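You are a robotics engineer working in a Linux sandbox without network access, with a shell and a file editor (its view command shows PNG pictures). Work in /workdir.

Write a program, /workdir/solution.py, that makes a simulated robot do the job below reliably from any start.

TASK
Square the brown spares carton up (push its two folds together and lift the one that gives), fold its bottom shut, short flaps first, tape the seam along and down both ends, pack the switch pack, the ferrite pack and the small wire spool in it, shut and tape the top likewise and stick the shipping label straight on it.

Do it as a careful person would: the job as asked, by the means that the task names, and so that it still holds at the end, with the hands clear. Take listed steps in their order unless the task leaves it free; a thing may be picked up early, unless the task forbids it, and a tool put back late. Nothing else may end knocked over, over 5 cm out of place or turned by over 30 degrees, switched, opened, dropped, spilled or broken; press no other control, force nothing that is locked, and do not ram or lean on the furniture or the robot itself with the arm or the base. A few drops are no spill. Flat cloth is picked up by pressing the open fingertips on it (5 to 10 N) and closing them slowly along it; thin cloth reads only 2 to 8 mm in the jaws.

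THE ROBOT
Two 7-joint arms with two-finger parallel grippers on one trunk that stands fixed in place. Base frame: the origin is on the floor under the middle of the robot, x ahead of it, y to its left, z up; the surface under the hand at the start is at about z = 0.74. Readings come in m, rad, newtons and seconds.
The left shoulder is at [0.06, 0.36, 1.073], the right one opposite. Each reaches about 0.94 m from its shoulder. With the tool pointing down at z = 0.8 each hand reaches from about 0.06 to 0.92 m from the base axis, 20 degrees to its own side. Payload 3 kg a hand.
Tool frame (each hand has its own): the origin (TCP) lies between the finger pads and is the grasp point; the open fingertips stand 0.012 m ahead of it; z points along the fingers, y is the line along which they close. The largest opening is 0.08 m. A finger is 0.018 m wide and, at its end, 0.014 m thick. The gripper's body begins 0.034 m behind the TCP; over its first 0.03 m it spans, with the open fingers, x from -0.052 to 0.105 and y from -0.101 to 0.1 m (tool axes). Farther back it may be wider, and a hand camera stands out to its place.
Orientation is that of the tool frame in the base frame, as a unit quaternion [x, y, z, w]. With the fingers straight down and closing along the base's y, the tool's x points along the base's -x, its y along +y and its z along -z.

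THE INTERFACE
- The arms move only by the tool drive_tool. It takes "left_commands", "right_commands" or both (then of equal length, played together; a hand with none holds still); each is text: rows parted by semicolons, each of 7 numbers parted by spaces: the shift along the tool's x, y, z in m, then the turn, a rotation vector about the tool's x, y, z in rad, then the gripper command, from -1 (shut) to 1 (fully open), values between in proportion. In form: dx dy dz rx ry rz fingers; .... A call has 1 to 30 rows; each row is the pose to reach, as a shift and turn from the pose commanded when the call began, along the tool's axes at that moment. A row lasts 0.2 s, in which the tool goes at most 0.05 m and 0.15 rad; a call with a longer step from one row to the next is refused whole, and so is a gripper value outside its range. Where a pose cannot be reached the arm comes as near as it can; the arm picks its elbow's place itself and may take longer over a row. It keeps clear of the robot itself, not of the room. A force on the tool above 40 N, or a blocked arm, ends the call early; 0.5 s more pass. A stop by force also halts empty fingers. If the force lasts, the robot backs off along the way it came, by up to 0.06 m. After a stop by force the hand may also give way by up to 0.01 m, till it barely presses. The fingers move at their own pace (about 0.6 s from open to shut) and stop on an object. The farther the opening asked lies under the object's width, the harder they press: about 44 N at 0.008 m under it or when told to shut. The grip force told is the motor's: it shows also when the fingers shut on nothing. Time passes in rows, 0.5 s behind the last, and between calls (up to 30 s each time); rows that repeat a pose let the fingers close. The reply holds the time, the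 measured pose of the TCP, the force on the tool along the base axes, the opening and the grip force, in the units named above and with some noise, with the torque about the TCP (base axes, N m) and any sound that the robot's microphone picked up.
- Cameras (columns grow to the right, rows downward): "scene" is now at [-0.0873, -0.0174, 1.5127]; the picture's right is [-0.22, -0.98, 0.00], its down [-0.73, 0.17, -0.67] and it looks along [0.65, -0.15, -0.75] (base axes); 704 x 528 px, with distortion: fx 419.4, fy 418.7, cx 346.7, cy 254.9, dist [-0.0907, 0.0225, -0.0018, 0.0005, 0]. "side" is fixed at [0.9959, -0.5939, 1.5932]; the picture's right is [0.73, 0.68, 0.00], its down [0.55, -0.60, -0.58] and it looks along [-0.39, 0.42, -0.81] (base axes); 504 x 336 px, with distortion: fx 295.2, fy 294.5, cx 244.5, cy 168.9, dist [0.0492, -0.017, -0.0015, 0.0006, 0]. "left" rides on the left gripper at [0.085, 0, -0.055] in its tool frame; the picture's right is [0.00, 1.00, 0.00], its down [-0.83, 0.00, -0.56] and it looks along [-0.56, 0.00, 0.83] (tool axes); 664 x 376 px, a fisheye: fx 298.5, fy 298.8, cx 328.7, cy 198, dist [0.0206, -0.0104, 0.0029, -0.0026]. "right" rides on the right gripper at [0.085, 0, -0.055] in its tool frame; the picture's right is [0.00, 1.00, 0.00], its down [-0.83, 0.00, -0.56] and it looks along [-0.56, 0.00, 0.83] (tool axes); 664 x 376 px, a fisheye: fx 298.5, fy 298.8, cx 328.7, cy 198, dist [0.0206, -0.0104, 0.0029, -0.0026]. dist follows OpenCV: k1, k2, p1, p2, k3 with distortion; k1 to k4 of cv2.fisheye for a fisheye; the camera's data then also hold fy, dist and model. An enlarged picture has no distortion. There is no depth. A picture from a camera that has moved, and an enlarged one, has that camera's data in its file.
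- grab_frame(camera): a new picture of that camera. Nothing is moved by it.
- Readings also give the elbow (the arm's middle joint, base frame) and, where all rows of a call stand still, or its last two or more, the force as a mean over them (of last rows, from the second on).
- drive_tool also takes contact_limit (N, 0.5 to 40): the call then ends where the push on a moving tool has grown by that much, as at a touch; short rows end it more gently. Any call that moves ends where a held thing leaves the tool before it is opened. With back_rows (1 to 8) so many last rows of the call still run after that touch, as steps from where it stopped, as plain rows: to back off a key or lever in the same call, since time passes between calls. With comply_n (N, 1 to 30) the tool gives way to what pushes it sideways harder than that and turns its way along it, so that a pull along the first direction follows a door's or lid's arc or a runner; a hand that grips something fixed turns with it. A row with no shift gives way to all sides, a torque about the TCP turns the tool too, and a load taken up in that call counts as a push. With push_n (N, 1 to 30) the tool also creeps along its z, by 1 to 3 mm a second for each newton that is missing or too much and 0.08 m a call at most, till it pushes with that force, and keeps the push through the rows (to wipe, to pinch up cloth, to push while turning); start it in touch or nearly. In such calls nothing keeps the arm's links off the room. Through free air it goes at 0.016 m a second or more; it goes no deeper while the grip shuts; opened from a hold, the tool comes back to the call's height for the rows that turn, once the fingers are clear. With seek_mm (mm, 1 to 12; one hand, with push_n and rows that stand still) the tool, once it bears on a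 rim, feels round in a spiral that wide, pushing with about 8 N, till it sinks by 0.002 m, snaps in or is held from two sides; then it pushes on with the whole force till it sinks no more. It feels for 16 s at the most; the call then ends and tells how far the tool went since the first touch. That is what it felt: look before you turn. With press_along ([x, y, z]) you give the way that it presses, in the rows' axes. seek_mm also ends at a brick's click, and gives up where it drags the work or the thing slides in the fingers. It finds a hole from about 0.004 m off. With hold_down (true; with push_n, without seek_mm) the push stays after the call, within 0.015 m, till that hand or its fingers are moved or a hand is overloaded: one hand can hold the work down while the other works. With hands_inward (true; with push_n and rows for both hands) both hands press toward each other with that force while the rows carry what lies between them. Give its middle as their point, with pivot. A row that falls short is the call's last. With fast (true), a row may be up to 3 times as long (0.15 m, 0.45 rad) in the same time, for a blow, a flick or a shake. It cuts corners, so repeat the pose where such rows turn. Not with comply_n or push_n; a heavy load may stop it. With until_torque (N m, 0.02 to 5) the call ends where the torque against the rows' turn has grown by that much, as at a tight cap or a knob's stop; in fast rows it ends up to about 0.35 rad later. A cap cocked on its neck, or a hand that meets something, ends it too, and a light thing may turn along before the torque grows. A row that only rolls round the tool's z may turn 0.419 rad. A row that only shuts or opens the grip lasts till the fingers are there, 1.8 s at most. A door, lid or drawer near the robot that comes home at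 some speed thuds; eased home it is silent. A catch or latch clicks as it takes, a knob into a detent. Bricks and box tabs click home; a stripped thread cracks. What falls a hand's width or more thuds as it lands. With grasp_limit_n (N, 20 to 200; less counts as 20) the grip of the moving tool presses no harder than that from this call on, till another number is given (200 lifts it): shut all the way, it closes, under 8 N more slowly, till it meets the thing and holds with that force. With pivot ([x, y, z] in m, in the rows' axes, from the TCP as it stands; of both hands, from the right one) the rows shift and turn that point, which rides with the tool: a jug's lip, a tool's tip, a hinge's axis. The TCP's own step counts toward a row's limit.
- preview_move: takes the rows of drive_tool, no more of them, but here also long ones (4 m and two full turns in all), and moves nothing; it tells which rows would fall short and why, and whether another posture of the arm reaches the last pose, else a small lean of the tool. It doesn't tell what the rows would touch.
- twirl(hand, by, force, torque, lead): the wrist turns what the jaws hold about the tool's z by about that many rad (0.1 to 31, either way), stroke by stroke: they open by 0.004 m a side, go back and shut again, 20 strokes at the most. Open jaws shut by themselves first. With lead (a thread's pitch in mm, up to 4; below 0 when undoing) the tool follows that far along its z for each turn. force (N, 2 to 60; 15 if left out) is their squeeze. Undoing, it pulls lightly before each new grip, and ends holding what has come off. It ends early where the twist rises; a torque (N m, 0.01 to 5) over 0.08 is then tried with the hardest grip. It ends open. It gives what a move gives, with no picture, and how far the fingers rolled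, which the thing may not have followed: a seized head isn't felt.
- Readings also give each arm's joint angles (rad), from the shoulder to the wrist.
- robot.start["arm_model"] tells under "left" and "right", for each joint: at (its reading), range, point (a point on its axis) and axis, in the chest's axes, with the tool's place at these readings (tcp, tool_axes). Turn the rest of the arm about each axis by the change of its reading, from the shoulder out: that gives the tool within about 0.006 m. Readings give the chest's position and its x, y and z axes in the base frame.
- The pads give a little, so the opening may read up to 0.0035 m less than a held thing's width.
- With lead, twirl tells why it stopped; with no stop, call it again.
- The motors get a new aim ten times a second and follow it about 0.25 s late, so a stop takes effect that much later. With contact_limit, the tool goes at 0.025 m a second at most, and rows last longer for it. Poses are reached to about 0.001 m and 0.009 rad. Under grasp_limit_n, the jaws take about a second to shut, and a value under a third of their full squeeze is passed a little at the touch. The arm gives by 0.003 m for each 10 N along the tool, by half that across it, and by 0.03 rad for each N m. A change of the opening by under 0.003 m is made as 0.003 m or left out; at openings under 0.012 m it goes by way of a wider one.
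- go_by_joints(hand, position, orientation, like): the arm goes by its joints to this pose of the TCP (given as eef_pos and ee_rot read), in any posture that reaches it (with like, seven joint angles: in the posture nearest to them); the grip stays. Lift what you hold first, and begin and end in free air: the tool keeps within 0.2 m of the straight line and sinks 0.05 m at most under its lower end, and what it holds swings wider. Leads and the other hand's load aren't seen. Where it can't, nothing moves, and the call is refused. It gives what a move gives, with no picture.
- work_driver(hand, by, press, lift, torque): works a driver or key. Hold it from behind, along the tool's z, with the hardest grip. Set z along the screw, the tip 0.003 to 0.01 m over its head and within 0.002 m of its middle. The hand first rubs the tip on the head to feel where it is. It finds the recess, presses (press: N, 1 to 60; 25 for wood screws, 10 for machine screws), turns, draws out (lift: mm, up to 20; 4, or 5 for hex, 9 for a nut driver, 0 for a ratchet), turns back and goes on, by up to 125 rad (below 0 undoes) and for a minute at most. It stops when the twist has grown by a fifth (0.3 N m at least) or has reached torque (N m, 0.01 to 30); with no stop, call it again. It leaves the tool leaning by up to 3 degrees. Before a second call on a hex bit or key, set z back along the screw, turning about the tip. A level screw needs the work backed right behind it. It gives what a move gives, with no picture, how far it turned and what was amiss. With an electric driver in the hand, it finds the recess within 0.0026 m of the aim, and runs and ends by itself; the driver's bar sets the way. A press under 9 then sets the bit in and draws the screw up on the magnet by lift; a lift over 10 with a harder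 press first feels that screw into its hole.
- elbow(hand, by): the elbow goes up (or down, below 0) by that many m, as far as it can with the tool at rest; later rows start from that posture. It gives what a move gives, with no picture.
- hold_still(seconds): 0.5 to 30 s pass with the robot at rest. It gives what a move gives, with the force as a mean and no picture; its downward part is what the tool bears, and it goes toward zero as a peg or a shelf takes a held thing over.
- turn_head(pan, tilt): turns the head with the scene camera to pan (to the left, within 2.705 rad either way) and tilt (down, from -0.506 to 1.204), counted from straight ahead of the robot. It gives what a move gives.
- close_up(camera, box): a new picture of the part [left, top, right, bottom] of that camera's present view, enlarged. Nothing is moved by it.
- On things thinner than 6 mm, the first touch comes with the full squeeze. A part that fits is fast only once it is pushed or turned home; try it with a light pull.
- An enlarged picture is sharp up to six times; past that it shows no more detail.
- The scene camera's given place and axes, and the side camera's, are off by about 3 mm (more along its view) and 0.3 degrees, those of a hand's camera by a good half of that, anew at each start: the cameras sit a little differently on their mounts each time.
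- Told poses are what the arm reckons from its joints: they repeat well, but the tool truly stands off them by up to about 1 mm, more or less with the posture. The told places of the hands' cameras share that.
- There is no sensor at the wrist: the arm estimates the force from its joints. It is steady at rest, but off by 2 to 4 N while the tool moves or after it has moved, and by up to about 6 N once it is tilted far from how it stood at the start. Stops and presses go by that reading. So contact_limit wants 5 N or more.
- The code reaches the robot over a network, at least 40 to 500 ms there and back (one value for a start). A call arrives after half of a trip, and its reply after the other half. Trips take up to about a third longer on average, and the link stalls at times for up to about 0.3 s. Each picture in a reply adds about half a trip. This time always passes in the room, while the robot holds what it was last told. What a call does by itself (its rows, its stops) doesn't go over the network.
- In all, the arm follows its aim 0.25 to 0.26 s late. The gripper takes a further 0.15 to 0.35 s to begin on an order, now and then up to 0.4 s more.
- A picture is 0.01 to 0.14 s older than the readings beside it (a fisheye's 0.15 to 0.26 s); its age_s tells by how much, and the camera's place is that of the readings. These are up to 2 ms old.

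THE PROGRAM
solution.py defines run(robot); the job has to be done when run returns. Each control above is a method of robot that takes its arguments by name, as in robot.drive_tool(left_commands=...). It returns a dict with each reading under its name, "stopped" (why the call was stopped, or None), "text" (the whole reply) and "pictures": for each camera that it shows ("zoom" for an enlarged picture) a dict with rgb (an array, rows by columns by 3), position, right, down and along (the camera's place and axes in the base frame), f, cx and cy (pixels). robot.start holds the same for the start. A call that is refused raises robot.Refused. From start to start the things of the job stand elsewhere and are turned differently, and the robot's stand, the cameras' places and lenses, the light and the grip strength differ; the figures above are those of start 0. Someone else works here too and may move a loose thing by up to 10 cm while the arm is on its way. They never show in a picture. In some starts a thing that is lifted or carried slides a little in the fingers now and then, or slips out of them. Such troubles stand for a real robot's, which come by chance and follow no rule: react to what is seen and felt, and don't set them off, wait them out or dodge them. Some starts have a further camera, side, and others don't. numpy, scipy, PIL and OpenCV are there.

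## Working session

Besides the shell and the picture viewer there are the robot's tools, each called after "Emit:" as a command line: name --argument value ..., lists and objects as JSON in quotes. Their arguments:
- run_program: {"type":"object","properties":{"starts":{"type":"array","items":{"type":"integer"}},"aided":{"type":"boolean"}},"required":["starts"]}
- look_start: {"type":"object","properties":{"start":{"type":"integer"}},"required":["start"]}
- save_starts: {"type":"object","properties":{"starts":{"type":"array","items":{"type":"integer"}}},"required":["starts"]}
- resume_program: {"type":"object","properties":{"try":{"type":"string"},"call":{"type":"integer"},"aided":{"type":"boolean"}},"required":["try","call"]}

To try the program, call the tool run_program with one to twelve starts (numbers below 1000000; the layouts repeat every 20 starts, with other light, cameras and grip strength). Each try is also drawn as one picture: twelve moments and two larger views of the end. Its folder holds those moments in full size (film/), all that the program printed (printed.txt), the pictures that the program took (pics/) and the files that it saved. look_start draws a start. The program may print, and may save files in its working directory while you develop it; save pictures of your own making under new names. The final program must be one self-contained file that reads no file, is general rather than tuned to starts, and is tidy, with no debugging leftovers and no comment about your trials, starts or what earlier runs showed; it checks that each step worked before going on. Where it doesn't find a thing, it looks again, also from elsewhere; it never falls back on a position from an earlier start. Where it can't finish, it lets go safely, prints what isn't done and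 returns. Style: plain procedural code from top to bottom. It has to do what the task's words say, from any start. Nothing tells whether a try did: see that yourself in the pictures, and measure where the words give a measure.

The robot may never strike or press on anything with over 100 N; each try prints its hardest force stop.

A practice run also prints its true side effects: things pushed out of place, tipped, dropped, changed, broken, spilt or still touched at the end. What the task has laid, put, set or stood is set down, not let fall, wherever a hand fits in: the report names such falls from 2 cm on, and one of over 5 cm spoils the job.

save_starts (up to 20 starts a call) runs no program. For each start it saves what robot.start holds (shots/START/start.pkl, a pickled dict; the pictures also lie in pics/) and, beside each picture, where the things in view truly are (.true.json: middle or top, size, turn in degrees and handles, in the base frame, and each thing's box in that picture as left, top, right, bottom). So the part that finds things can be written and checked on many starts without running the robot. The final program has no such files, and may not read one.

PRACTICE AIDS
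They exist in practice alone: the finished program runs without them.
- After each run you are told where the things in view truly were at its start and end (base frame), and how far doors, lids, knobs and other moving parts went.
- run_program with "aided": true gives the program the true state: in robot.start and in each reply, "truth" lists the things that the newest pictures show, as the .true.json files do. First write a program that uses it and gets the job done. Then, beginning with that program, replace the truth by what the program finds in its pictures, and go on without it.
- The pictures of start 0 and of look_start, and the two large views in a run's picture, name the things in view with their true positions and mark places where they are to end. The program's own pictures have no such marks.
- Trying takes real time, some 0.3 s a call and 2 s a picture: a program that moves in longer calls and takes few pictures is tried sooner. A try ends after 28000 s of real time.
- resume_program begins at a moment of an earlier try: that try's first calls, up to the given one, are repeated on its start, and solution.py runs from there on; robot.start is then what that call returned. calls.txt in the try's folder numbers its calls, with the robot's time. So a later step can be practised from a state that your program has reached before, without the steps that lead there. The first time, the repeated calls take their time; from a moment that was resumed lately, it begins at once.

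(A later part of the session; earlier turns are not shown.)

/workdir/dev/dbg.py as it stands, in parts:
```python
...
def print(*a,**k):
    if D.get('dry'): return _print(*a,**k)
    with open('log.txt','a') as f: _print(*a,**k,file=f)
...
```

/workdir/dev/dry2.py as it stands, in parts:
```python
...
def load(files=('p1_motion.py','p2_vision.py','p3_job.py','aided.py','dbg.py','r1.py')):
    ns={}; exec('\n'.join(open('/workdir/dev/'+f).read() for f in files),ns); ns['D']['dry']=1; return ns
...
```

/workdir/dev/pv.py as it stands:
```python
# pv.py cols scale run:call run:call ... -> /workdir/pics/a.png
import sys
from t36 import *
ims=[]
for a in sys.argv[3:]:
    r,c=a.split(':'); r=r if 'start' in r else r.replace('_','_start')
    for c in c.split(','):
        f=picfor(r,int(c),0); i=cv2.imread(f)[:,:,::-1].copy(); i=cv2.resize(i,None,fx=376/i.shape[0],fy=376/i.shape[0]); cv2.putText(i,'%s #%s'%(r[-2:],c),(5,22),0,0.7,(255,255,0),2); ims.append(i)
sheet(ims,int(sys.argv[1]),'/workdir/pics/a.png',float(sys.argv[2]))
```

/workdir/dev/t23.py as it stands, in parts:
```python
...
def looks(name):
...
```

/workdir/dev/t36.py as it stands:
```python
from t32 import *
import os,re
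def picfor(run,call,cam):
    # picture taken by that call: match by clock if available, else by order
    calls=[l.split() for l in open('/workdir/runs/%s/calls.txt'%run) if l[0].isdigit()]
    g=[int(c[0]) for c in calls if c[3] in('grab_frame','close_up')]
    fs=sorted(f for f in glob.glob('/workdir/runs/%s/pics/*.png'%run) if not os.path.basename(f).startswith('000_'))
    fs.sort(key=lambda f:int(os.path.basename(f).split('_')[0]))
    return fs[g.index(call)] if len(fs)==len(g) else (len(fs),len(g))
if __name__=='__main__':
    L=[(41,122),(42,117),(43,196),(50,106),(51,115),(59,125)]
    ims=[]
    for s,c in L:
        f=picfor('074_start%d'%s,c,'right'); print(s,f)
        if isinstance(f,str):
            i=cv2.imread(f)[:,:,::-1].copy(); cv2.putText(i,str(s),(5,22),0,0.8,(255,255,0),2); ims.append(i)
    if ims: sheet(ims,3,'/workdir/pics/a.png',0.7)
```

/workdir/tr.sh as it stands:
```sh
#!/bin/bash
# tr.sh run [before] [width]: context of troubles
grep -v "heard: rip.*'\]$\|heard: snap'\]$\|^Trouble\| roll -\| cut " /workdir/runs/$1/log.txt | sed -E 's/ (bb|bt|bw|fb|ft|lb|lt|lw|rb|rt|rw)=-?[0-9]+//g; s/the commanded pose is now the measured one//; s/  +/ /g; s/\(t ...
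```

Emit:
run_program --starts '[101,103,106,107,108,113,115,118,119,100,110,104]' --aided true

```text
start 101: the program ran to its end; ended at 953 s after 453 calls; force stops 0; side effects: none; picture: runs/087_start101/film.png
truly, at the start (base frame, m): brown spares carton middle [0.511, -0.291, 0.742], turned -93.0 degrees; switch pack middle [0.402, -0.052, 0.757], turned 120.0 degrees; brown spares carton inside top [0.472, -0.289, 0.818], turned -93.0 degrees; ferrite pack middle [0.552, -0.056, 0.756], turned 134.0 degrees; small wire spool middle [0.427, 0.105, 0.756], turned 120.0 degrees; shipping label middle [0.595, 0.088, 0.815], turned -87.0 degrees; brown spares carton back top flap middle [0.587, -0.445, 0.751], turned to 0.0 degrees (shut 90.0, open 0.0); brown spares carton back wall middle [0.503, -0.441, 0.751], turned to 178.0 degrees (shut 90.0, open 0.0); brown spares carton front top flap middle [0.595, -0.295, 0.742], turned to 0.0 degrees (shut 90.0, open 0.0); brown spares carton left top flap middle [0.593, -0.26, 0.748], turned to 0.0 degrees (shut 90.0, open 0.0); brown spares carton left wall middle [0.513, -0.256, 0.748], turned to 2.0 degrees (shut 90.0, open 0.0); brown spares carton back bottom flap middle [0.419, -0.436, 0.751], turned to 0.0 degrees (shut 90.0, open 0.0); label feeder middle [0.628, 0.09, 0.777], turned -87.0 degrees; brown spares carton front bottom flap middle [0.427, -0.286, 0.742], turned to 0.0 degrees (shut 90.0, open 0.0); brown spares carton left bottom flap middle [0.433, -0.251, 0.748], turned to 0.0 degrees (shut 90.0, open 0.0); red tape gun middle [0.536, -0.622, 0.769], turned 6.0 degrees
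truly, at the end (base frame, m): brown spares carton middle [0.572, -0.34, 0.787], turned -158.0 degrees; shipping label middle [0.53, -0.236, 0.835], turned -68.0 degrees; red tape gun middle [0.535, -0.623, 0.769], turned 7.0 degrees; brown spares carton right top flap middle [0.471, -0.297, 0.829], turned to 89.9 degrees (shut 90.0, open 0.0)
truly, parts that move: brown spares carton back top flap turns from 90 (shut) to 0 (open) degrees: 0 at the start, -104.4 to 90.3 on the way, 90.2 at the end; brown spares carton back wall turns from 90 (shut) to 0 (open) degrees: 178 at the start, 45 to 178 on the way, 92.5 at the end; brown spares carton front top flap turns from 90 (shut) to 0 (open) degrees: 0 at the start, -105.7 to 90.3 on the way, 90.2 at the end; brown spares carton left top flap turns from 90 (shut) to 0 (open) degrees: 0 at the start, -2 to 92.9 on the way, 89.9 at the end; brown spares carton left wall turns from 90 (shut) to 0 (open) degrees: 2 at the start, 2 to 135 on the way, 87.5 at the end; brown spares carton back bottom flap turns from 90 (shut) to 0 (open) degrees: 0 at the start, -102.6 to 90.3 on the way, 90 at the end; brown spares carton front bottom flap turns from 90 (shut) to 0 (open) degrees: 0 at the start, -103.5 to 90.3 on the way, 90 at the end; brown spares carton left bottom flap turns from 90 (shut) to 0 (open) degrees: 0 at the start, 0 to 90 on the way, 89.7 at the end

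start 103: the program ran to its end; ended at 896 s after 468 calls; force stops 0; side effects: none; picture: runs/087_start103/film.png
truly, at the start (base frame, m): brown spares carton middle [0.474, -0.203, 0.742], turned -86.0 degrees; switch pack middle [0.352, -0.005, 0.757], turned -147.0 degrees; brown spares carton inside top [0.435, -0.206, 0.818], turned -86.0 degrees; ferrite pack middle [0.478, 0.002, 0.756], turned 39.0 degrees; small wire spool middle [0.45, 0.143, 0.756], turned 59.0 degrees; shipping label middle [0.589, 0.163, 0.815], turned -83.0 degrees; label feeder middle [0.622, 0.167, 0.777], turned -83.0 degrees; brown spares carton back wall middle [0.485, -0.353, 0.751], turned to 178.0 degrees (shut 90.0, open 0.0); brown spares carton back top flap middle [0.569, -0.347, 0.751], turned to 0.0 degrees (shut 90.0, open 0.0); brown spares carton front top flap middle [0.558, -0.197, 0.742], turned to 0.0 degrees (shut 90.0, open 0.0); brown spares carton left wall middle [0.471, -0.168, 0.748], turned to 2.0 degrees (shut 90.0, open 0.0); brown spares carton left top flap middle [0.551, -0.162, 0.748], turned to 0.0 degrees (shut 90.0, open 0.0); brown spares carton right wall middle [0.488, -0.388, 0.744], turned to 2.0 degrees (shut 90.0, open 0.0); brown spares carton back bottom flap middle [0.402, -0.359, 0.751], turned to 0.0 degrees (shut 90.0, open 0.0); brown spares carton right top flap middle [0.567, -0.382, 0.744], turned to -0.0 degrees (shut 90.0, open 0.0); brown spares carton front bottom flap middle [0.39, -0.209, 0.742], turned to 0.0 degrees (shut 90.0, open 0.0)
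truly, at the end (base frame, m): brown spares carton middle [0.542, -0.336, 0.787], turned -154.0 degrees; switch pack middle [0.558, -0.243, 0.764], turned 25.0 degrees; brown spares carton inside top [0.508, -0.267, 0.748], turned -154.0 degrees; ferrite pack middle [0.461, -0.291, 0.763], turned 26.0 degrees; small wire spool middle [0.559, -0.245, 0.797], turned 144.0 degrees; shipping label middle [0.589, 0.163, 0.815], turned -83.0 degrees; red tape gun middle [0.485, -0.602, 0.769], turned -14.0 degrees; brown spares carton right top flap middle [0.44, -0.299, 0.829], turned to 90.0 degrees (shut 90.0, open 0.0)
truly, parts that move: brown spares carton back wall turns from 90 (shut) to 0 (open) degrees: 178 at the start, 45 to 178 on the way, 91.5 at the end; brown spares carton back top flap turns from 90 (shut) to 0 (open) degrees: 0 at the start, -104.1 to 90.3 on the way, 90.3 at the end; brown spares carton front top flap turns from 90 (shut) to 0 (open) degrees: 0 at the start, -105.8 to 90.3 on the way, 90.2 at the end; brown spares carton left wall turns from 90 (shut) to 0 (open) degrees: 2 at the start, 2 to 135 on the way, 88.5 at the end; brown spares carton left top flap turns from 90 (shut) to 0 (open) degrees: 0 at the start, -1.7 to 93.4 on the way, 90 at the end; brown spares carton right wall turns from 90 (shut) to 0 (open) degrees: 2 at the start, 2 to 135 on the way, 88.5 at the end; brown spares carton back bottom flap turns from 90 (shut) to 0 (open) degrees: 0 at the start, -102 to 90.3 on the way, 90 at the end; brown spares carton right top flap turns from 90 (shut) to 0 (open) degrees: -0 at the start, -0 to 93.1 on the way, 90 at the end
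TROUBLE the tape gun does not show in the jaws #367
TROUBLE the carton was not seen standing #394
TROUBLE the carton was not seen standing #415
TROUBLE the carton was not seen standing #436
TROUBLE the carton was not seen standing #457
GAVE UP at 7 shutting and taping the top

start 106: the program ran to its end; ended at 654 s after 336 calls; force stops 1, the hardest at 40 N; side effects: none; picture: runs/087_start106/film.png
truly, at the start (base frame, m): brown spares carton middle [0.616, -0.208, 0.742], turned -78.0 degrees; switch pack middle [0.524, 0.015, 0.757], turned -35.0 degrees; brown spares carton inside top [0.578, -0.216, 0.818], turned -78.0 degrees; ferrite pack middle [0.645, 0.092, 0.756], turned 85.0 degrees; small wire spool middle [0.561, 0.18, 0.756], turned 86.0 degrees; shipping label middle [0.742, 0.15, 0.815], turned -90.0 degrees; brown spares carton front bottom flap middle [0.534, -0.225, 0.742], turned to 0.0 degrees (shut 90.0, open 0.0); brown spares carton left bottom flap middle [0.531, -0.19, 0.748], turned to 0.0 degrees (shut 90.0, open 0.0); brown spares carton back bottom flap middle [0.565, -0.372, 0.751], turned to 0.0 degrees (shut 90.0, open 0.0); label feeder middle [0.775, 0.15, 0.777], turned -90.0 degrees; brown spares carton left wall middle [0.609, -0.174, 0.748], turned to 2.0 degrees (shut 90.0, open 0.0); brown spares carton right bottom flap middle [0.576, -0.406, 0.744], turned to -0.0 degrees (shut 90.0, open 0.0); brown spares carton back wall middle [0.647, -0.355, 0.751], turned to 178.0 degrees (shut 90.0, open 0.0); brown spares carton left top flap middle [0.687, -0.158, 0.748], turned to 0.0 degrees (shut 90.0, open 0.0); brown spares carton front top flap middle [0.698, -0.191, 0.742], turned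 to 0.0 degrees (shut 90.0, open 0.0); brown spares carton back top flap middle [0.729, -0.338, 0.751], turned to 0.0 degrees (shut 90.0, open 0.0)
truly, at the end (base frame, m): brown spares carton middle [0.583, -0.346, 0.787], turned -170.0 degrees; switch pack middle [0.619, -0.267, 0.764], turned -171.0 degrees; brown spares carton inside top [0.57, -0.27, 0.748], turned -170.0 degrees; ferrite pack middle [0.646, 0.092, 0.756], turned 85.0 degrees; small wire spool middle [0.561, 0.18, 0.756], turned 86.0 degrees; shipping label middle [0.742, 0.15, 0.815], turned -90.0 degrees; brown spares carton front top flap middle [0.588, -0.376, 0.856], turned to -53.4 degrees (shut 90.0, open 0.0); brown spares carton right top flap middle [0.457, -0.29, 0.867], turned to 1.2 degrees (shut 90.0, open 0.0); red tape gun middle [0.612, -0.616, 0.769], turned -6.0 degrees
truly, parts that move: brown spares carton front bottom flap turns from 90 (shut) to 0 (open) degrees: 0 at the start, -101.9 to 90.3 on the way, 90.2 at the end; brown spares carton left bottom flap turns from 90 (shut) to 0 (open) degrees: 0 at the start, 0 to 90 on the way, 89.8 at the end; brown spares carton back bottom flap turns from 90 (shut) to 0 (open) degrees: 0 at the start, -103.3 to 90.3 on the way, 90.2 at the end; brown spares carton left wall turns from 90 (shut) to 0 (open) degrees: 2 at the start, 2 to 135 on the way, 87.5 at the end; brown spares carton right bottom flap turns from 90 (shut) to 0 (open) degrees: -0 at the start, -0 to 90 on the way, 89.9 at the end; brown spares carton back wall turns from 90 (shut) to 0 (open) degrees: 178 at the start, 45 to 178 on the way, 92.5 at the end; brown spares carton left top flap turns from 90 (shut) to 0 (open) degrees: 0 at the start, -2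 to 0 on the way, -1.3 at the end; brown spares carton front top flap turns from 90 (shut) to 0 (open) degrees: 0 at the start, -104.8 to 2.9 on the way, -53.4 at the end
TROUBLE a move ended early (stopped in row 4 (left hand): the force on the tool passed its limit at 40 N (the  #237
TROUBLE there is nothing under the fingers #259
TROUBLE there is nothing under the fingers #281
TROUBLE there is nothing under the fingers #303
TROUBLE there is nothing under the fingers #325
GAVE UP at 5 packing the ferrite pack

start 107: the program ran to its end; ended at 872 s after 458 calls; force stops 0; side effects: none; picture: runs/087_start107/film.png
truly, at the start (base frame, m): brown spares carton middle [0.522, -0.044, 0.742], turned -83.0 degrees; switch pack middle [0.458, 0.153, 0.757], turned -65.0 degrees; brown spares carton inside top [0.483, -0.048, 0.818], turned -83.0 degrees; ferrite pack middle [0.569, 0.226, 0.756], turned -77.0 degrees; small wire spool middle [0.489, 0.334, 0.756], turned 84.0 degrees; shipping label middle [0.682, 0.271, 0.815], turned -68.0 degrees; brown spares carton back wall middle [0.54, -0.193, 0.751], turned to 178.0 degrees (shut 90.0, open 0.0); brown spares carton back top flap middle [0.623, -0.183, 0.751], turned to 0.0 degrees (shut 90.0, open 0.0); brown spares carton back bottom flap middle [0.456, -0.202, 0.751], turned to 0.0 degrees (shut 90.0, open 0.0); brown spares carton front top flap middle [0.606, -0.034, 0.742], turned to 0.0 degrees (shut 90.0, open 0.0); brown spares carton left wall middle [0.518, -0.009, 0.748], turned to 2.0 degrees (shut 90.0, open 0.0); brown spares carton left top flap middle [0.598, 0.0, 0.748], turned to 0.0 degrees (shut 90.0, open 0.0); brown spares carton front bottom flap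 middle [0.439, -0.053, 0.742], turned to 0.0 degrees (shut 90.0, open 0.0); brown spares carton left bottom flap middle [0.439, -0.018, 0.748], turned to 0.0 degrees (shut 90.0, open 0.0); red tape gun middle [0.58, -0.38, 0.769], turned -2.0 degrees; label feeder middle [0.712, 0.283, 0.777], turned -68.0 degrees
truly, at the end (base frame, m): brown spares carton middle [0.581, -0.169, 0.787], turned -152.0 degrees; shipping label middle [0.524, -0.073, 0.835], turned -62.0 degrees
truly, parts that move: brown spares carton back wall turns from 90 (shut) to 0 (open) degrees: 178 at the start, 45 to 178 on the way, 92.1 at the end; brown spares carton back top flap turns from 90 (shut) to 0 (open) degrees: 0 at the start, -104.8 to 90.3 on the way, 90.2 at the end; brown spares carton back bottom flap turns from 90 (shut) to 0 (open) degrees: 0 at the start, -102.5 to 90.3 on the way, 90 at the end; brown spares carton front top flap turns from 90 (shut) to 0 (open) degrees: 0 at the start, -105.8 to 90.3 on the way, 90.2 at the end; brown spares carton left wall turns from 90 (shut) to 0 (open) degrees: 2 at the start, 2 to 135 on the way, 87.9 at the end; brown spares carton left top flap turns from 90 (shut) to 0 (open) degrees: 0 at the start, -2.2 to 93 on the way, 89.9 at the end; brown spares carton front bottom flap turns from 90 (shut) to 0 (open) degrees: 0 at the start, -103 to 90.3 on the way, 90 at the end; brown spares carton left bottom flap turns from 90 (shut) to 0 (open) degrees: 0 at the start, 0 to 90.4 on the way, 89.7 at the end

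start 108: the program ran to its end; ended at 1115 s after 573 calls; force stops 0; side effects: none; picture: runs/087_start108/film.png
truly, at the start (base frame, m): brown spares carton middle [0.452, -0.062, 0.742], turned -71.0 degrees; switch pack middle [0.337, 0.142, 0.757], turned -177.0 degrees; brown spares carton inside top [0.415, -0.075, 0.818], turned -71.0 degrees; ferrite pack middle [0.47, 0.241, 0.756], turned -9.0 degrees; small wire spool middle [0.416, 0.338, 0.756], turned 71.0 degrees; shipping label middle [0.593, 0.262, 0.815], turned -102.0 degrees; label feeder middle [0.625, 0.255, 0.777], turned -102.0 degrees; brown spares carton left wall middle [0.441, -0.029, 0.748], turned to 2.0 degrees (shut 90.0, open 0.0); brown spares carton left top flap middle [0.516, -0.003, 0.748], turned to 0.0 degrees (shut 90.0, open 0.0); brown spares carton front top flap middle [0.531, -0.035, 0.742], turned to 0.0 degrees (shut 90.0, open 0.0); brown spares carton left bottom flap middle [0.365, -0.055, 0.748], turned to 0.0 degrees (shut 90.0, open 0.0); brown spares carton front bottom flap middle [0.373, -0.09, 0.742], turned to 0.0 degrees (shut 90.0, open 0.0); brown spares carton back wall middle [0.501, -0.204, 0.751], turned to 178.0 degrees (shut 90.0, open 0.0); brown spares carton back top flap middle [0.58, -0.176, 0.751], turned to 0.0 degrees (shut 90.0, open 0.0); brown spares carton back bottom flap middle [0.422, -0.231, 0.751], turned to 0.0 degrees (shut 90.0, open 0.0); carton leaflet middle [0.838, -0.016, 0.873], turned -89.0 degrees
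truly, at the end (base frame, m): brown spares carton middle [0.532, -0.209, 0.787], turned -151.0 degrees; shipping label middle [0.472, -0.113, 0.835], turned -61.0 degrees; red tape gun middle [0.477, -0.42, 0.769], turned 19.0 degrees
truly, parts that move: brown spares carton left wall turns from 90 (shut) to 0 (open) degrees: 2 at the start, 2 to 135 on the way, 87.5 at the end; brown spares carton left top flap turns from 90 (shut) to 0 (open) degrees: 0 at the start, -1.7 to 91.5 on the way, 89.9 at the end; brown spares carton front top flap turns from 90 (shut) to 0 (open) degrees: 0 at the start, -105.2 to 90.3 on the way, 90.2 at the end; brown spares carton left bottom flap turns from 90 (shut) to 0 (open) degrees: 0 at the start, 0 to 90 on the way, 89.7 at the end; brown spares carton front bottom flap turns from 90 (shut) to 0 (open) degrees: 0 at the start, -102.7 to 90.3 on the way, 90 at the end; brown spares carton back wall turns from 90 (shut) to 0 (open) degrees: 178 at the start, 45 to 178 on the way, 92.5 at the end; brown spares carton back top flap turns from 90 (shut) to 0 (open) degrees: 0 at the start, -103.9 to 90.3 on the way, 90.2 at the end; brown spares carton back bottom flap turns from 90 (shut) to 0 (open) degrees: 0 at the start, -103.2 to 90.3 on the way, 90 at the end
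TROUBLE a move was refused (it found no way there; nothing moved) #178
TROUBLE the switch pack is not in the jaws #248
TROUBLE a move ended early (out of reach) #354
TROUBLE a move ended early (out of reach) #376
TROUBLE a move ended early (out of reach) #398

start 113: the program ran to its end; ended at 1338 s after 655 calls; force stops 0; side effects: none; picture: runs/087_start113/film.png
truly, at the start (base frame, m): brown spares carton middle [0.628, -0.036, 0.742], turned -95.0 degrees; switch pack middle [0.533, 0.183, 0.757], turned -74.0 degrees; brown spares carton inside top [0.589, -0.033, 0.818], turned -95.0 degrees; ferrite pack middle [0.643, 0.172, 0.756], turned 21.0 degrees; small wire spool middle [0.529, 0.293, 0.756], turned 83.0 degrees; shipping label middle [0.741, 0.252, 0.815], turned -84.0 degrees; label feeder middle [0.774, 0.255, 0.777], turned -84.0 degrees; brown spares carton back wall middle [0.615, -0.185, 0.751], turned to 178.0 degrees (shut 90.0, open 0.0); brown spares carton back top flap middle [0.699, -0.193, 0.751], turned to 0.0 degrees (shut 90.0, open 0.0); brown spares carton back bottom flap middle [0.532, -0.178, 0.751], turned to 0.0 degrees (shut 90.0, open 0.0); brown spares carton right wall middle [0.612, -0.221, 0.744], turned to 2.0 degrees (shut 90.0, open 0.0); brown spares carton left wall middle [0.632, -0.001, 0.748], turned to 2.0 degrees (shut 90.0, open 0.0); brown spares carton front top flap middle [0.712, -0.044, 0.742], turned to 0.0 degrees (shut 90.0, open 0.0); brown spares carton right bottom flap middle [0.533, -0.213, 0.744], turned to -0.0 degrees (shut 90.0, open 0.0); brown spares carton left top flap middle [0.711, -0.008, 0.748], turned to 0.0 degrees (shut 90.0, open 0.0); brown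 spares carton front bottom flap middle [0.545, -0.029, 0.742], turned to 0.0 degrees (shut 90.0, open 0.0)
truly, at the end (base frame, m): brown spares carton middle [0.59, -0.178, 0.787], turned -167.0 degrees; shipping label middle [0.562, -0.068, 0.835], turned -77.0 degrees
truly, parts that move: brown spares carton back wall turns from 90 (shut) to 0 (open) degrees: 178 at the start, 45 to 178 on the way, 90.6 at the end; brown spares carton back top flap turns from 90 (shut) to 0 (open) degrees: 0 at the start, -104.6 to 90.3 on the way, 90.2 at the end; brown spares carton back bottom flap turns from 90 (shut) to 0 (open) degrees: 0 at the start, -102.8 to 90.3 on the way, 90 at the end; brown spares carton right wall turns from 90 (shut) to 0 (open) degrees: 2 at the start, 2 to 135 on the way, 89.4 at the end; brown spares carton left wall turns from 90 (shut) to 0 (open) degrees: 2 at the start, 2 to 135 on the way, 89.4 at the end; brown spares carton front top flap turns from 90 (shut) to 0 (open) degrees: 0 at the start, -104.7 to 90.3 on the way, 90.2 at the end; brown spares carton right bottom flap turns from 90 (shut) to 0 (open) degrees: -0 at the start, -0 to 90 on the way, 89.7 at the end; brown spares carton left top flap turns from 90 (shut) to 0 (open) degrees: 0 at the start, -2 to 92.3 on the way, 89.9 at the end
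TROUBLE the tape gun has slid in the jaws #113
TROUBLE a move ended early (stopped in row 8 (right hand): the held thing left the tool; the commanded pose is #355
TROUBLE a move ended early (stopped in row 5 (right hand): the held thing left the tool; the commanded pose is #440
TROUBLE a move ended early (stopped in row 4 (right hand): the held thing left the tool; the commanded pose is #468

start 115: the program ran to its end; ended at 928 s after 475 calls; force stops 0; side effects: none; picture: runs/087_start115/film.png
truly, at the start (base frame, m): brown spares carton middle [0.619, -0.082, 0.742], turned -97.0 degrees; switch pack middle [0.512, 0.146, 0.757], turned -112.0 degrees; brown spares carton inside top [0.58, -0.077, 0.818], turned -97.0 degrees; ferrite pack middle [0.606, 0.154, 0.756], turned -89.0 degrees; small wire spool middle [0.538, 0.303, 0.756], turned 113.0 degrees; shipping label middle [0.7, 0.285, 0.815], turned -88.0 degrees; brown spares carton back bottom flap middle [0.518, -0.221, 0.751], turned to 0.0 degrees (shut 90.0, open 0.0); brown spares carton back wall middle [0.601, -0.231, 0.751], turned to 178.0 degrees (shut 90.0, open 0.0); brown spares carton right bottom flap middle [0.517, -0.256, 0.744], turned to -0.0 degrees (shut 90.0, open 0.0); brown spares carton front bottom flap middle [0.536, -0.072, 0.742], turned to 0.0 degrees (shut 90.0, open 0.0); brown spares carton right wall middle [0.597, -0.266, 0.744], turned to 2.0 degrees (shut 90.0, open 0.0); brown spares carton left bottom flap middle [0.544, -0.038, 0.748], turned to 0.0 degrees (shut 90.0, open 0.0); label feeder middle [0.733, 0.285, 0.777], turned -88.0 degrees; brown spares carton left wall middle [0.623, -0.047, 0.748], turned to 2.0 degrees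 (shut 90.0, open 0.0); brown spares carton back top flap middle [0.684, -0.241, 0.751], turned to 0.0 degrees (shut 90.0, open 0.0); brown spares carton front top flap middle [0.702, -0.092, 0.742], turned to 0.0 degrees (shut 90.0, open 0.0)
truly, at the end (base frame, m): brown spares carton middle [0.599, -0.225, 0.787], turned -162.0 degrees; shipping label middle [0.56, -0.119, 0.835], turned -72.0 degrees
truly, parts that move: brown spares carton back bottom flap turns from 90 (shut) to 0 (open) degrees: 0 at the start, -101.4 to 90.3 on the way, 90 at the end; brown spares carton back wall turns from 90 (shut) to 0 (open) degrees: 178 at the start, 45 to 178 on the way, 91.8 at the end; brown spares carton right bottom flap turns from 90 (shut) to 0 (open) degrees: -0 at the start, -0 to 90 on the way, 89.7 at the end; brown spares carton front bottom flap turns from 90 (shut) to 0 (open) degrees: 0 at the start, -102.6 to 90.3 on the way, 90 at the end; brown spares carton right wall turns from 90 (shut) to 0 (open) degrees: 2 at the start, 2 to 135 on the way, 88.2 at the end; brown spares carton left bottom flap turns from 90 (shut) to 0 (open) degrees: 0 at the start, 0 to 90 on the way, 89.7 at the end; brown spares carton left wall turns from 90 (shut) to 0 (open) degrees: 2 at the start, 2 to 135 on the way, 88.2 at the end; brown spares carton back top flap turns from 90 (shut) to 0 (open) degrees: 0 at the start, -104.4 to 90.3 on the way, 90.2 at the end
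TROUBLE a move ended early (stopped in row 8 (left hand): the held thing left the tool; the commanded pose is  #250

start 118: the program ran to its end; ended at 1059 s after 569 calls; force stops 0; side effects: none; picture: runs/087_start118/film.png
truly, at the start (base frame, m): brown spares carton middle [0.586, -0.244, 0.742], turned -105.0 degrees; switch pack middle [0.503, 0.005, 0.757], turned 58.0 degrees; brown spares carton inside top [0.548, -0.234, 0.818], turned -105.0 degrees; ferrite pack middle [0.626, 0.012, 0.756], turned 49.0 degrees; small wire spool middle [0.578, 0.107, 0.756], turned 95.0 degrees; shipping label middle [0.742, 0.1, 0.815], turned -90.0 degrees; brown spares carton back wall middle [0.548, -0.389, 0.751], turned to 178.0 degrees (shut 90.0, open 0.0); brown spares carton back top flap middle [0.629, -0.411, 0.751], turned to 0.0 degrees (shut 90.0, open 0.0); brown spares carton back bottom flap middle [0.467, -0.368, 0.751], turned to 0.0 degrees (shut 90.0, open 0.0); brown spares carton front top flap middle [0.667, -0.266, 0.742], turned to 0.0 degrees (shut 90.0, open 0.0); brown spares carton left wall middle [0.595, -0.21, 0.748], turned to 2.0 degrees (shut 90.0, open 0.0); brown spares carton left top flap middle [0.673, -0.231, 0.748], turned to 0.0 degrees (shut 90.0, open 0.0); label feeder middle [0.775, 0.1, 0.777], turned -90.0 degrees; brown spares carton front bottom flap middle [0.505, -0.223, 0.742], turned to 0.0 degrees (shut 90.0, open 0.0); brown spares carton left bottom flap middle [0.518, -0.19, 0.748], turned to 0.0 degrees (shut 90.0, open 0.0); red tape gun middle [0.673, -0.648, 0.769], turned 5.0 degrees
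truly, at the end (base frame, m): brown spares carton middle [0.594, -0.328, 0.787], turned -158.0 degrees; shipping label middle [0.546, -0.225, 0.835], turned -68.0 degrees
truly, parts that move: brown spares carton back wall turns from 90 (shut) to 0 (open) degrees: 178 at the start, 45 to 178 on the way, 92.5 at the end; brown spares carton back top flap turns from 90 (shut) to 0 (open) degrees: 0 at the start, -103.9 to 90.3 on the way, 90.2 at the end; brown spares carton back bottom flap turns from 90 (shut) to 0 (open) degrees: 0 at the start, -103.7 to 90.3 on the way, 90 at the end; brown spares carton front top flap turns from 90 (shut) to 0 (open) degrees: 0 at the start, -104.1 to 90.3 on the way, 90.2 at the end; brown spares carton left wall turns from 90 (shut) to 0 (open) degrees: 2 at the start, 2 to 135 on the way, 87.5 at the end; brown spares carton left top flap turns from 90 (shut) to 0 (open) degrees: 0 at the start, -2.1 to 92.8 on the way, 89.9 at the end; brown spares carton front bottom flap turns from 90 (shut) to 0 (open) degrees: 0 at the start, -103.4 to 90.3 on the way, 90 at the end; brown spares carton left bottom flap turns from 90 (shut) to 0 (open) degrees: 0 at the start, 0 to 90.2 on the way, 89.7 at the end
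TROUBLE the tape has a gap #192

start 119: the program ran to its end; ended at 966 s after 520 calls; force stops 0; side effects: none; picture: runs/087_start119/film.png
truly, at the start (base frame, m): brown spares carton middle [0.476, -0.219, 0.742], turned -94.0 degrees; switch pack middle [0.37, 0.073, 0.757], turned 57.0 degrees; brown spares carton inside top [0.437, -0.216, 0.818], turned -94.0 degrees; ferrite pack middle [0.481, 0.041, 0.756], turned -93.0 degrees; small wire spool middle [0.435, 0.227, 0.756], turned 84.0 degrees; shipping label middle [0.571, 0.181, 0.815], turned -84.0 degrees; label feeder middle [0.604, 0.184, 0.777], turned -84.0 degrees; brown spares carton front top flap middle [0.56, -0.224, 0.742], turned to 0.0 degrees (shut 90.0, open 0.0); brown spares carton left top flap middle [0.558, -0.189, 0.748], turned to 0.0 degrees (shut 90.0, open 0.0); brown spares carton back top flap middle [0.551, -0.373, 0.751], turned to 0.0 degrees (shut 90.0, open 0.0); brown spares carton left wall middle [0.479, -0.184, 0.748], turned to 2.0 degrees (shut 90.0, open 0.0); brown spares carton back wall middle [0.467, -0.368, 0.751], turned to 178.0 degrees (shut 90.0, open 0.0); carton leaflet middle [0.835, -0.139, 0.873], turned -94.0 degrees; brown spares carton left bottom flap middle [0.399, -0.179, 0.748], turned to 0.0 degrees (shut 90.0, open 0.0); brown spares carton front bottom flap middle [0.393, -0.213, 0.742], turned to 0.0 degrees (shut 90.0, open 0.0); brown spares carton back bottom flap middle [0.383, -0.363, 0.751], turned to 0.0 degrees (shut 90.0, open 0.0)
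truly, at the end (base frame, m): brown spares carton middle [0.543, -0.335, 0.787], turned -158.0 degrees; shipping label middle [0.499, -0.233, 0.835], turned -68.0 degrees; red tape gun middle [0.508, -0.562, 0.769], turned -1.0 degrees; brown spares carton right top flap middle [0.443, -0.291, 0.829], turned to 89.9 degrees (shut 90.0, open 0.0)
truly, parts that move: brown spares carton front top flap turns from 90 (shut) to 0 (open) degrees: 0 at the start, -106 to 90.3 on the way, 90.2 at the end; brown spares carton left top flap turns from 90 (shut) to 0 (open) degrees: 0 at the start, -1.4 to 90.8 on the way, 89.9 at the end; brown spares carton back top flap turns from 90 (shut) to 0 (open) degrees: 0 at the start, -105.3 to 90.3 on the way, 90.2 at the end; brown spares carton left wall turns from 90 (shut) to 0 (open) degrees: 2 at the start, 2 to 135 on the way, 87.5 at the end; brown spares carton back wall turns from 90 (shut) to 0 (open) degrees: 178 at the start, 45 to 178 on the way, 92.5 at the end; brown spares carton left bottom flap turns from 90 (shut) to 0 (open) degrees: 0 at the start, 0 to 90.2 on the way, 89.7 at the end; brown spares carton front bottom flap turns from 90 (shut) to 0 (open) degrees: 0 at the start, -104.5 to 90.3 on the way, 90 at the end; brown spares carton back bottom flap turns from 90 (shut) to 0 (open) degrees: 0 at the start, -102.5 to 90.3 on the way, 90 at the end
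TROUBLE a move ended early (stopped in row 4 (right hand): the held thing left the tool; the commanded pose is #331

start 100: the program ran to its end; ended at 941 s after 440 calls; force stops 0; side effects: none; picture: runs/087_start100/film.png
truly, at the start (base frame, m): brown spares carton middle [0.625, -0.314, 0.742], turned -85.0 degrees; switch pack middle [0.493, -0.01, 0.757], turned -102.0 degrees; brown spares carton inside top [0.585, -0.317, 0.818], turned -85.0 degrees; ferrite pack middle [0.602, -0.035, 0.756], turned -157.0 degrees; small wire spool middle [0.588, 0.104, 0.756], turned 76.0 degrees; shipping label middle [0.716, 0.101, 0.815], turned -89.0 degrees; brown spares carton left bottom flap middle [0.542, -0.285, 0.748], turned to 0.0 degrees (shut 90.0, open 0.0); brown spares carton front bottom flap middle [0.541, -0.321, 0.742], turned to 0.0 degrees (shut 90.0, open 0.0); brown spares carton left wall middle [0.622, -0.279, 0.748], turned to 2.0 degrees (shut 90.0, open 0.0); brown spares carton left top flap middle [0.701, -0.272, 0.748], turned to 0.0 degrees (shut 90.0, open 0.0); brown spares carton back bottom flap middle [0.554, -0.47, 0.751], turned to 0.0 degrees (shut 90.0, open 0.0); brown spares carton front top flap middle [0.708, -0.307, 0.742], turned to 0.0 degrees (shut 90.0, open 0.0); brown spares carton back wall middle [0.637, -0.463, 0.751], turned to 178.0 degrees (shut 90.0, open 0.0); label feeder middle [0.749, 0.102, 0.777], turned -89.0 degrees; brown spares carton right bottom flap middle [0.56, -0.505, 0.744], turned to -0.0 degrees (shut 90.0, open 0.0); brown spares carton back top flap middle [0.721, -0.456, 0.751], turned to 0.0 degrees (shut 90.0, open 0.0)
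truly, at the end (base frame, m): brown spares carton middle [0.595, -0.358, 0.787], turned -171.0 degrees; shipping label middle [0.576, -0.247, 0.835], turned -82.0 degrees
truly, parts that move: brown spares carton left bottom flap turns from 90 (shut) to 0 (open) degrees: 0 at the start, 0 to 90 on the way, 89.7 at the end; brown spares carton front bottom flap turns from 90 (shut) to 0 (open) degrees: 0 at the start, -103.6 to 90.3 on the way, 90 at the end; brown spares carton left wall turns from 90 (shut) to 0 (open) degrees: 2 at the start, 2 to 135 on the way, 87.5 at the end; brown spares carton left top flap turns from 90 (shut) to 0 (open) degrees: 0 at the start, -2 to 91.2 on the way, 89.9 at the end; brown spares carton back bottom flap turns from 90 (shut) to 0 (open) degrees: 0 at the start, -102.6 to 90.3 on the way, 90 at the end; brown spares carton front top flap turns from 90 (shut) to 0 (open) degrees: 0 at the start, -104.6 to 90.3 on the way, 90.1 at the end; brown spares carton back wall turns from 90 (shut) to 0 (open) degrees: 178 at the start, 45 to 178 on the way, 92.5 at the end; brown spares carton right bottom flap turns from 90 (shut) to 0 (open) degrees: -0 at the start, -0 to 90 on the way, 89.7 at the end

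start 110: the program ran to its end; ended at 976 s after 517 calls; force stops 0; side effects: none; picture: runs/087_start110/film.png
truly, at the start (base frame, m): brown spares carton middle [0.666, -0.152, 0.742], turned -95.0 degrees; switch pack middle [0.546, 0.003, 0.757], turned 57.0 degrees; brown spares carton inside top [0.627, -0.149, 0.818], turned -95.0 degrees; ferrite pack middle [0.648, 0.058, 0.756], turned -79.0 degrees; small wire spool middle [0.649, 0.176, 0.756], turned 84.0 degrees; shipping label middle [0.776, 0.142, 0.815], turned -114.0 degrees; label feeder middle [0.806, 0.128, 0.777], turned -114.0 degrees; brown spares carton back bottom flap middle [0.569, -0.294, 0.751], turned to 0.0 degrees (shut 90.0, open 0.0); brown spares carton back wall middle [0.652, -0.302, 0.751], turned to 178.0 degrees (shut 90.0, open 0.0); brown spares carton front bottom flap middle [0.583, -0.145, 0.742], turned to 0.0 degrees (shut 90.0, open 0.0); brown spares carton right bottom flap middle [0.57, -0.329, 0.744], turned to -0.0 degrees (shut 90.0, open 0.0); brown spares carton left bottom flap middle [0.59, -0.11, 0.748], turned to 0.0 degrees (shut 90.0, open 0.0); brown spares carton right wall middle [0.649, -0.337, 0.744], turned to 2.0 degrees (shut 90.0, open 0.0); brown spares carton left wall middle [0.67, -0.117, 0.748], turned to 2.0 degrees (shut 90.0, open 0.0); brown spares carton back top flap middle [0.736, -0.309, 0.751], turned to 0.0 degrees (shut 90.0, open 0.0); brown spares carton front top flap middle [0.75, -0.16, 0.742], turned to 0.0 degrees (shut 90.0, open 0.0)
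truly, at the end (base frame, m): brown spares carton middle [0.643, -0.279, 0.787], turned -174.0 degrees; shipping label middle [0.629, -0.168, 0.835], turned -84.0 degrees
truly, parts that move: brown spares carton back bottom flap turns from 90 (shut) to 0 (open) degrees: 0 at the start, -103.3 to 90.3 on the way, 90 at the end; brown spares carton back wall turns from 90 (shut) to 0 (open) degrees: 178 at the start, 45 to 178 on the way, 92.5 at the end; brown spares carton front bottom flap turns from 90 (shut) to 0 (open) degrees: 0 at the start, -103.6 to 90.3 on the way, 90 at the end; brown spares carton right bottom flap turns from 90 (shut) to 0 (open) degrees: -0 at the start, -0 to 90 on the way, 89.7 at the end; brown spares carton left bottom flap turns from 90 (shut) to 0 (open) degrees: 0 at the start, -0.1 to 90.3 on the way, 89.7 at the end; brown spares carton right wall turns from 90 (shut) to 0 (open) degrees: 2 at the start, 2 to 135 on the way, 87.5 at the end; brown spares carton left wall turns from 90 (shut) to 0 (open) degrees: 2 at the start, 2 to 135 on the way, 87.5 at the end; brown spares carton back top flap turns from 90 (shut) to 0 (open) degrees: 0 at the start, -103.3 to 90.3 on the way, 90.2 at the end
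TROUBLE a move ended early (stopped in row 17 (right hand): the held thing left the tool; the commanded pose i #306
TROUBLE a move ended early (stopped in row 1 (right hand): the held thing left the tool; the commanded pose is #349

start 104: the program ran to its end; ended at 1027 s after 489 calls; force stops 0; side effects: none; picture: runs/087_start104/film.png
truly, at the start (base frame, m): brown spares carton middle [0.625, -0.135, 0.742], turned -91.0 degrees; switch pack middle [0.498, 0.115, 0.757], turned -157.0 degrees; brown spares carton inside top [0.585, -0.134, 0.818], turned -91.0 degrees; ferrite pack middle [0.624, 0.152, 0.756], turned -144.0 degrees; small wire spool middle [0.54, 0.255, 0.756], turned 81.0 degrees; shipping label middle [0.733, 0.263, 0.815], turned -88.0 degrees; brown spares carton back wall middle [0.622, -0.285, 0.751], turned to 178.0 degrees (shut 90.0, open 0.0); brown spares carton back bottom flap middle [0.538, -0.284, 0.751], turned to 0.0 degrees (shut 90.0, open 0.0); brown spares carton front bottom flap middle [0.541, -0.134, 0.742], turned to 0.0 degrees (shut 90.0, open 0.0); brown spares carton left wall middle [0.625, -0.1, 0.748], turned to 2.0 degrees (shut 90.0, open 0.0); brown spares carton left bottom flap middle [0.545, -0.099, 0.748], turned to 0.0 degrees (shut 90.0, open 0.0); brown spares carton right wall middle [0.622, -0.32, 0.744], turned to 2.0 degrees (shut 90.0, open 0.0); brown spares carton right bottom flap middle [0.542, -0.319, 0.744], turned to -0.0 degrees (shut 90.0, open 0.0); brown spares carton back top flap middle [0.706, -0.286, 0.751], turned to 0.0 degrees (shut 90.0, open 0.0); brown spares carton front top flap middle [0.708, -0.136, 0.742], turned to 0.0 degrees (shut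 90.0, open 0.0); brown spares carton left top flap middle [0.705, -0.101, 0.748], turned to 0.0 degrees (shut 90.0, open 0.0)
truly, at the end (base frame, m): brown spares carton middle [0.612, -0.268, 0.787], turned -164.0 degrees; shipping label middle [0.581, -0.159, 0.835], turned -74.0 degrees
truly, parts that move: brown spares carton back wall turns from 90 (shut) to 0 (open) degrees: 178 at the start, 45 to 178 on the way, 92.3 at the end; brown spares carton back bottom flap turns from 90 (shut) to 0 (open) degrees: 0 at the start, -103 to 90.3 on the way, 90 at the end; brown spares carton front bottom flap turns from 90 (shut) to 0 (open) degrees: 0 at the start, -103.8 to 90.3 on the way, 90 at the end; brown spares carton left wall turns from 90 (shut) to 0 (open) degrees: 2 at the start, 2 to 135 on the way, 87.7 at the end; brown spares carton left bottom flap turns from 90 (shut) to 0 (open) degrees: 0 at the start, 0 to 90.2 on the way, 89.7 at the end; brown spares carton right wall turns from 90 (shut) to 0 (open) degrees: 2 at the start, 2 to 135 on the way, 87.7 at the end; brown spares carton right bottom flap turns from 90 (shut) to 0 (open) degrees: -0 at the start, -0 to 90.3 on the way, 89.7 at the end; brown spares carton back top flap turns from 90 (shut) to 0 (open) degrees: 0 at the start, -103.2 to 90.3 on the way, 90.2 at the end
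TROUBLE a move ended early (stopped in row 6 (left hand): the held thing left the tool; the commanded pose is  #232
```

```bash
cd /workdir
./tr.sh 087_start103 8 200 | head -40; ./tr.sh 087_start106 8 200 | head -24
```

```text
 see#326 tape gun/0 r q0.94 (0.521 -0.603) -14 0 ERR 0.2 -1.8 0.8 0.0 [t1:0.39 t2:0.32]
 see#328 tape gun/0 r q0.88 (0.523 -0.603) -14 0 ERR 1.5 -1.8 0.9 0.0 [t3:0.48 t2:0.36]
 #334 handle 13.5 -0.0078 grip 23
#336 gun upright t=656 L [ 0.4675 -0.2858 0.8499] [ 0.2 2.1 18.2] w0.0799 R [ 0.6699 -0.1826 1.0438] [ 1.5 1.2 -4.1] w0.0218 GUN ([0.685, -0.178, 1.012], 132.0, 99, [[0.679, -0.196, 1.105]])
 #349 pressed 0.0135 [1.8 2.2 6.2]
#356 along 0.0032 t=696 L [ 0.4475 -0.2286 0.8503] [-0.4 1.5 19.2] w0.0799 R [ 0.3708 -0.3283 1.0016] [ 1.7 2.4 10.8] w0.0237 ([0.542, -0.337, 0.787], -154.0, 90)
#366 taped t=712 L [ 0.448 -0.2285 0.8503] [-0.1 1.4 19.4] w0.0799 R [ 0.299 -0.3624 0.9461] [ 2.6 0.9 -5.9] w0.0226 ([0.542, -0.337, 0.787], -154.0, 90)
 see_handle:747 < see_gun_in_hand:1123 < lay_tape:1299 < shut:1317
#368 TROUBLE the tape gun does not show in the jaws t=712 L [ 0.448 -0.2285 0.8503] [-0.1 1.4 19.4] w0.0799 R [ 0.299 -0.3624 0.9461] [ 2.6 0.9 -5.9] w0.0226 GUN ([0.333, -0.354, 0.934], 25.0, 90, [[0
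== let_go #368 t=712
== put_gun_back #369 t=714
 see#377 tape gun/0 r q0.89 (0.524 -0.604) -14 0 ERR 0.9 -1.4 0.5 0.0 [t1:0.41 t2:0.19]
 see#387 standing/0 lrs q0.95 (0.509 -0.266) 26 92 86 86 82 84 ERR 2.3 1.7 -0.4 0.1 -3.7 -3.8 -8.0 -6.7 [s0:0.94 s0:0.87]
 plan tape_is_whole 0.33 {'r': array([ 1.75, 1.03, -2.34, 2.36, 0.83, 1.58, -1.31])}
 see#394 standing/0 lrs q0.48 (0.508 -0.269) 26 91 90 90 90 89 ERR 1.4 -0.9 -0.3 -0.3 0.0 0.0 0.1 -0.8 [s0:0.47]
 see_standing:702 < tape_is_whole:714 < shut:1310
#395 TROUBLE the carton was not seen standing t=764 L [0.4531 0.162 1.1255] [ 0.2 2.3 -0.1] w0.0799 R [ 0.4046 -0.3492 0.9007] [-1.8 -0.2 2.2] w0.0799 ([0.542, -0.336, 0.787], -154.0, 90)
== let_go #395 t=764
 see#408 standing/0 lrs q0.96 (0.509 -0.266) 26 92 90 89 82 83 ERR 2.6 1.6 -0.4 0.0 0.0 -0.7 -8.8 -6.9 [s0:0.96 s0:0.88]
 plan tape_is_whole 0.33 {'r': array([ 1.75, 1.03, -2.34, 2.36, 0.83, 1.58, -1.31])}
 see#415 standing/0 lrs q0.43 (0.508 -0.269) 26 91 90 90 90 90 ERR 1.8 -1.5 -0.4 -0.2 0.0 0.0 0.1 -0.6 [s0:0.43]
 see_standing:702 < tape_is_whole:714 < shut:1310
#416 TROUBLE the carton was not seen standing t=802 L [0.452 0.1628 1.1253] [0.9 0.9 0.4] w0.0799 R [ 0.405 -0.3496 0.901 ] [-1.7 -1. 0.3] w0.0799 ([0.542, -0.336, 0.787], -154.0, 90)
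== let_go #416 t=802
 see#429 standing/0 lrs q0.96 (0.509 -0.266) 26 92 90 90 82 84 ERR 2.3 1.9 -0.4 0.1 0.0 -0.2 -8.1 -6.5 [s0:0.96 s0:0.87]
 plan tape_is_whole 0.33 {'r': array([ 1.75, 1.03, -2.34, 2.36, 0.83, 1.58, -1.31])}
 see#436 standing/0 lrs q0.47 (0.508 -0.269) 26 91 90 90 90 89 ERR 1.6 -1.0 -0.4 -0.3 0.0 0.0 0.1 -0.8 [s0:0.46]
 see_standing:702 < tape_is_whole:714 < shut:1310
#437 TROUBLE the carton was not seen standing t=840 L [0.4525 0.1627 1.1258] [0.1 1.4 0.6] w0.0799 R [ 0.4046 -0.349 0.9006] [-0.8 -1.1 0.6] w0.0799 ([0.542, -0.336, 0.787], -154.0, 90)
== let_go #437 t=840
 see#450 standing/0 lrs q0.96 (0.509 -0.267) 26 92 90 90 82 83 ERR 2.0 1.3 -0.5 0.2 0.0 -0.2 -8.1 -7.2 [s0:0.94 s0:0.88]
 plan tape_is_whole 0.34 {'r': array([ 1.75, 1.03, -2.34, 2.36, 0.83, 1.58, -1.31])}
 see#457 standing/0 lrs q0.42 (0.509 -0.269) 26 91 90 90 90 89 ERR 2.2 -1.6 -0.4 -0.1 0.0 0.0 0.1 -0.8 [s0:0.42]
 see_standing:702 < tape_is_whole:714 < shut:1310
#458 TROUBLE the carton was not seen standing t=877 L [0.452 0.1628 1.1255] [0.7 1.8 1.2] w0.0799 R [ 0.404 -0.3495 0.9003] [-1.2 -1.1 -0.3] w0.0799 ([0.542, -0.336, 0.787], -154.0, 90)
 #228 inside switch pack 531
STEP 5 packing the ferrite pack #228
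 see#229 ferrite pack/1 s q0.91 (0.649 0.097) 85 ERR 3.9 5.0 -0.5 [f0:0.71 f0:0.56]
 see#233 ferrite pack/1 l q1.00 (0.643 0.090) 85 ERR -1.5 -1.8 -0.0 [f0:0.82 f2:0.80]
== draw_clear ferrite pack #233 t=447
 plan? draw_clear 0.01 
 >>#237 ['stopped in row 4 (left hand): the force on the tool passed its limit at 40 N ; ']
 slide:816 < draw_clear:831 < pack:1429
#238 TROUBLE  (stopped in row 4 (left hand): the force on the tool passed its limit at 40 N ; ) t=458 L [0.6462 0.0904 0.7864] [-1. 0. 1.3] w0.0160 R [ 0.3999 -0.5998 1.1502] [ 1.3 -2.4 -0.8] w0.0798 
== let_go #238 t=458
 see#251 standing/0 lrs q0.87 (0.566 -0.273) 10 93 1 -1 -54 -54 ERR -0.2 -1.8 -0.2 0.4 -0.5 0.3 -1.1 -0.2 
 #251 inside ferrite pack 0
 see#252 ferrite pack/2 s q0.92 (0.594 0.093) 85 ERR -52.5 0.6 -0.1 [f0:0.60 f1:0.60]
 see#256 ferrite pack/2 l q0.77 (0.646 0.097) 85 ERR -0.0 5.4 0.1 [f2:0.33 f0:0.32]
== draw_clear ferrite pack #256 t=490
 plan? draw_clear 0.01 
 slide:815 < draw_clear:831 < pack:1429
#260 TROUBLE there is nothing under the fingers t=503 L [0.6488 0.0983 0.7913] [-1. -1. -0.1] w0.0160 R [ 0.4 -0.6001 1.1498] [ 3. -1.7 -2. ] w0.0798 ([0.583, -0.346, 0.787], -170.0, 90)
== let_go #260 t=503
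 see#273 standing/0 lrs q0.88 (0.566 -0.273) 10 93 1 -1 -54 -53 ERR -0.3 -1.8 -0.2 0.2 -0.2 0.1 -1.1 0.0 
 #273 inside ferrite pack 0
 see#274 ferrite pack/2 s q0.93 (0.594 0.092) 85 ERR -52.2 0.4 -0.1 [f0:0.60 f1:0.60]
 see#278 ferrite pack/2 l q0.77 (0.646 0.097) 85 ERR -0.0 5.0 -0.1 [f2:0.33 f0:0.32]
== draw_clear ferrite pack #278 t=536
```

```bash
cd /workdir/dev; python3 pv.py 3 0.62 087_103:367,393,394 087_106:252,256,233; cd ..; python3 - <<'E'
import pickle
L=pickle.load(open('runs/087_start106/looks.pkl','rb'))
for l in L:
    if l['name'] in('shipping label',) : print(l['n'],l['values'],l['truth'],l['match'])
E
```

```text
205 [0.7254977  0.14940657 1.07463905] [0.742 0.15  0.   ] 0.925
```

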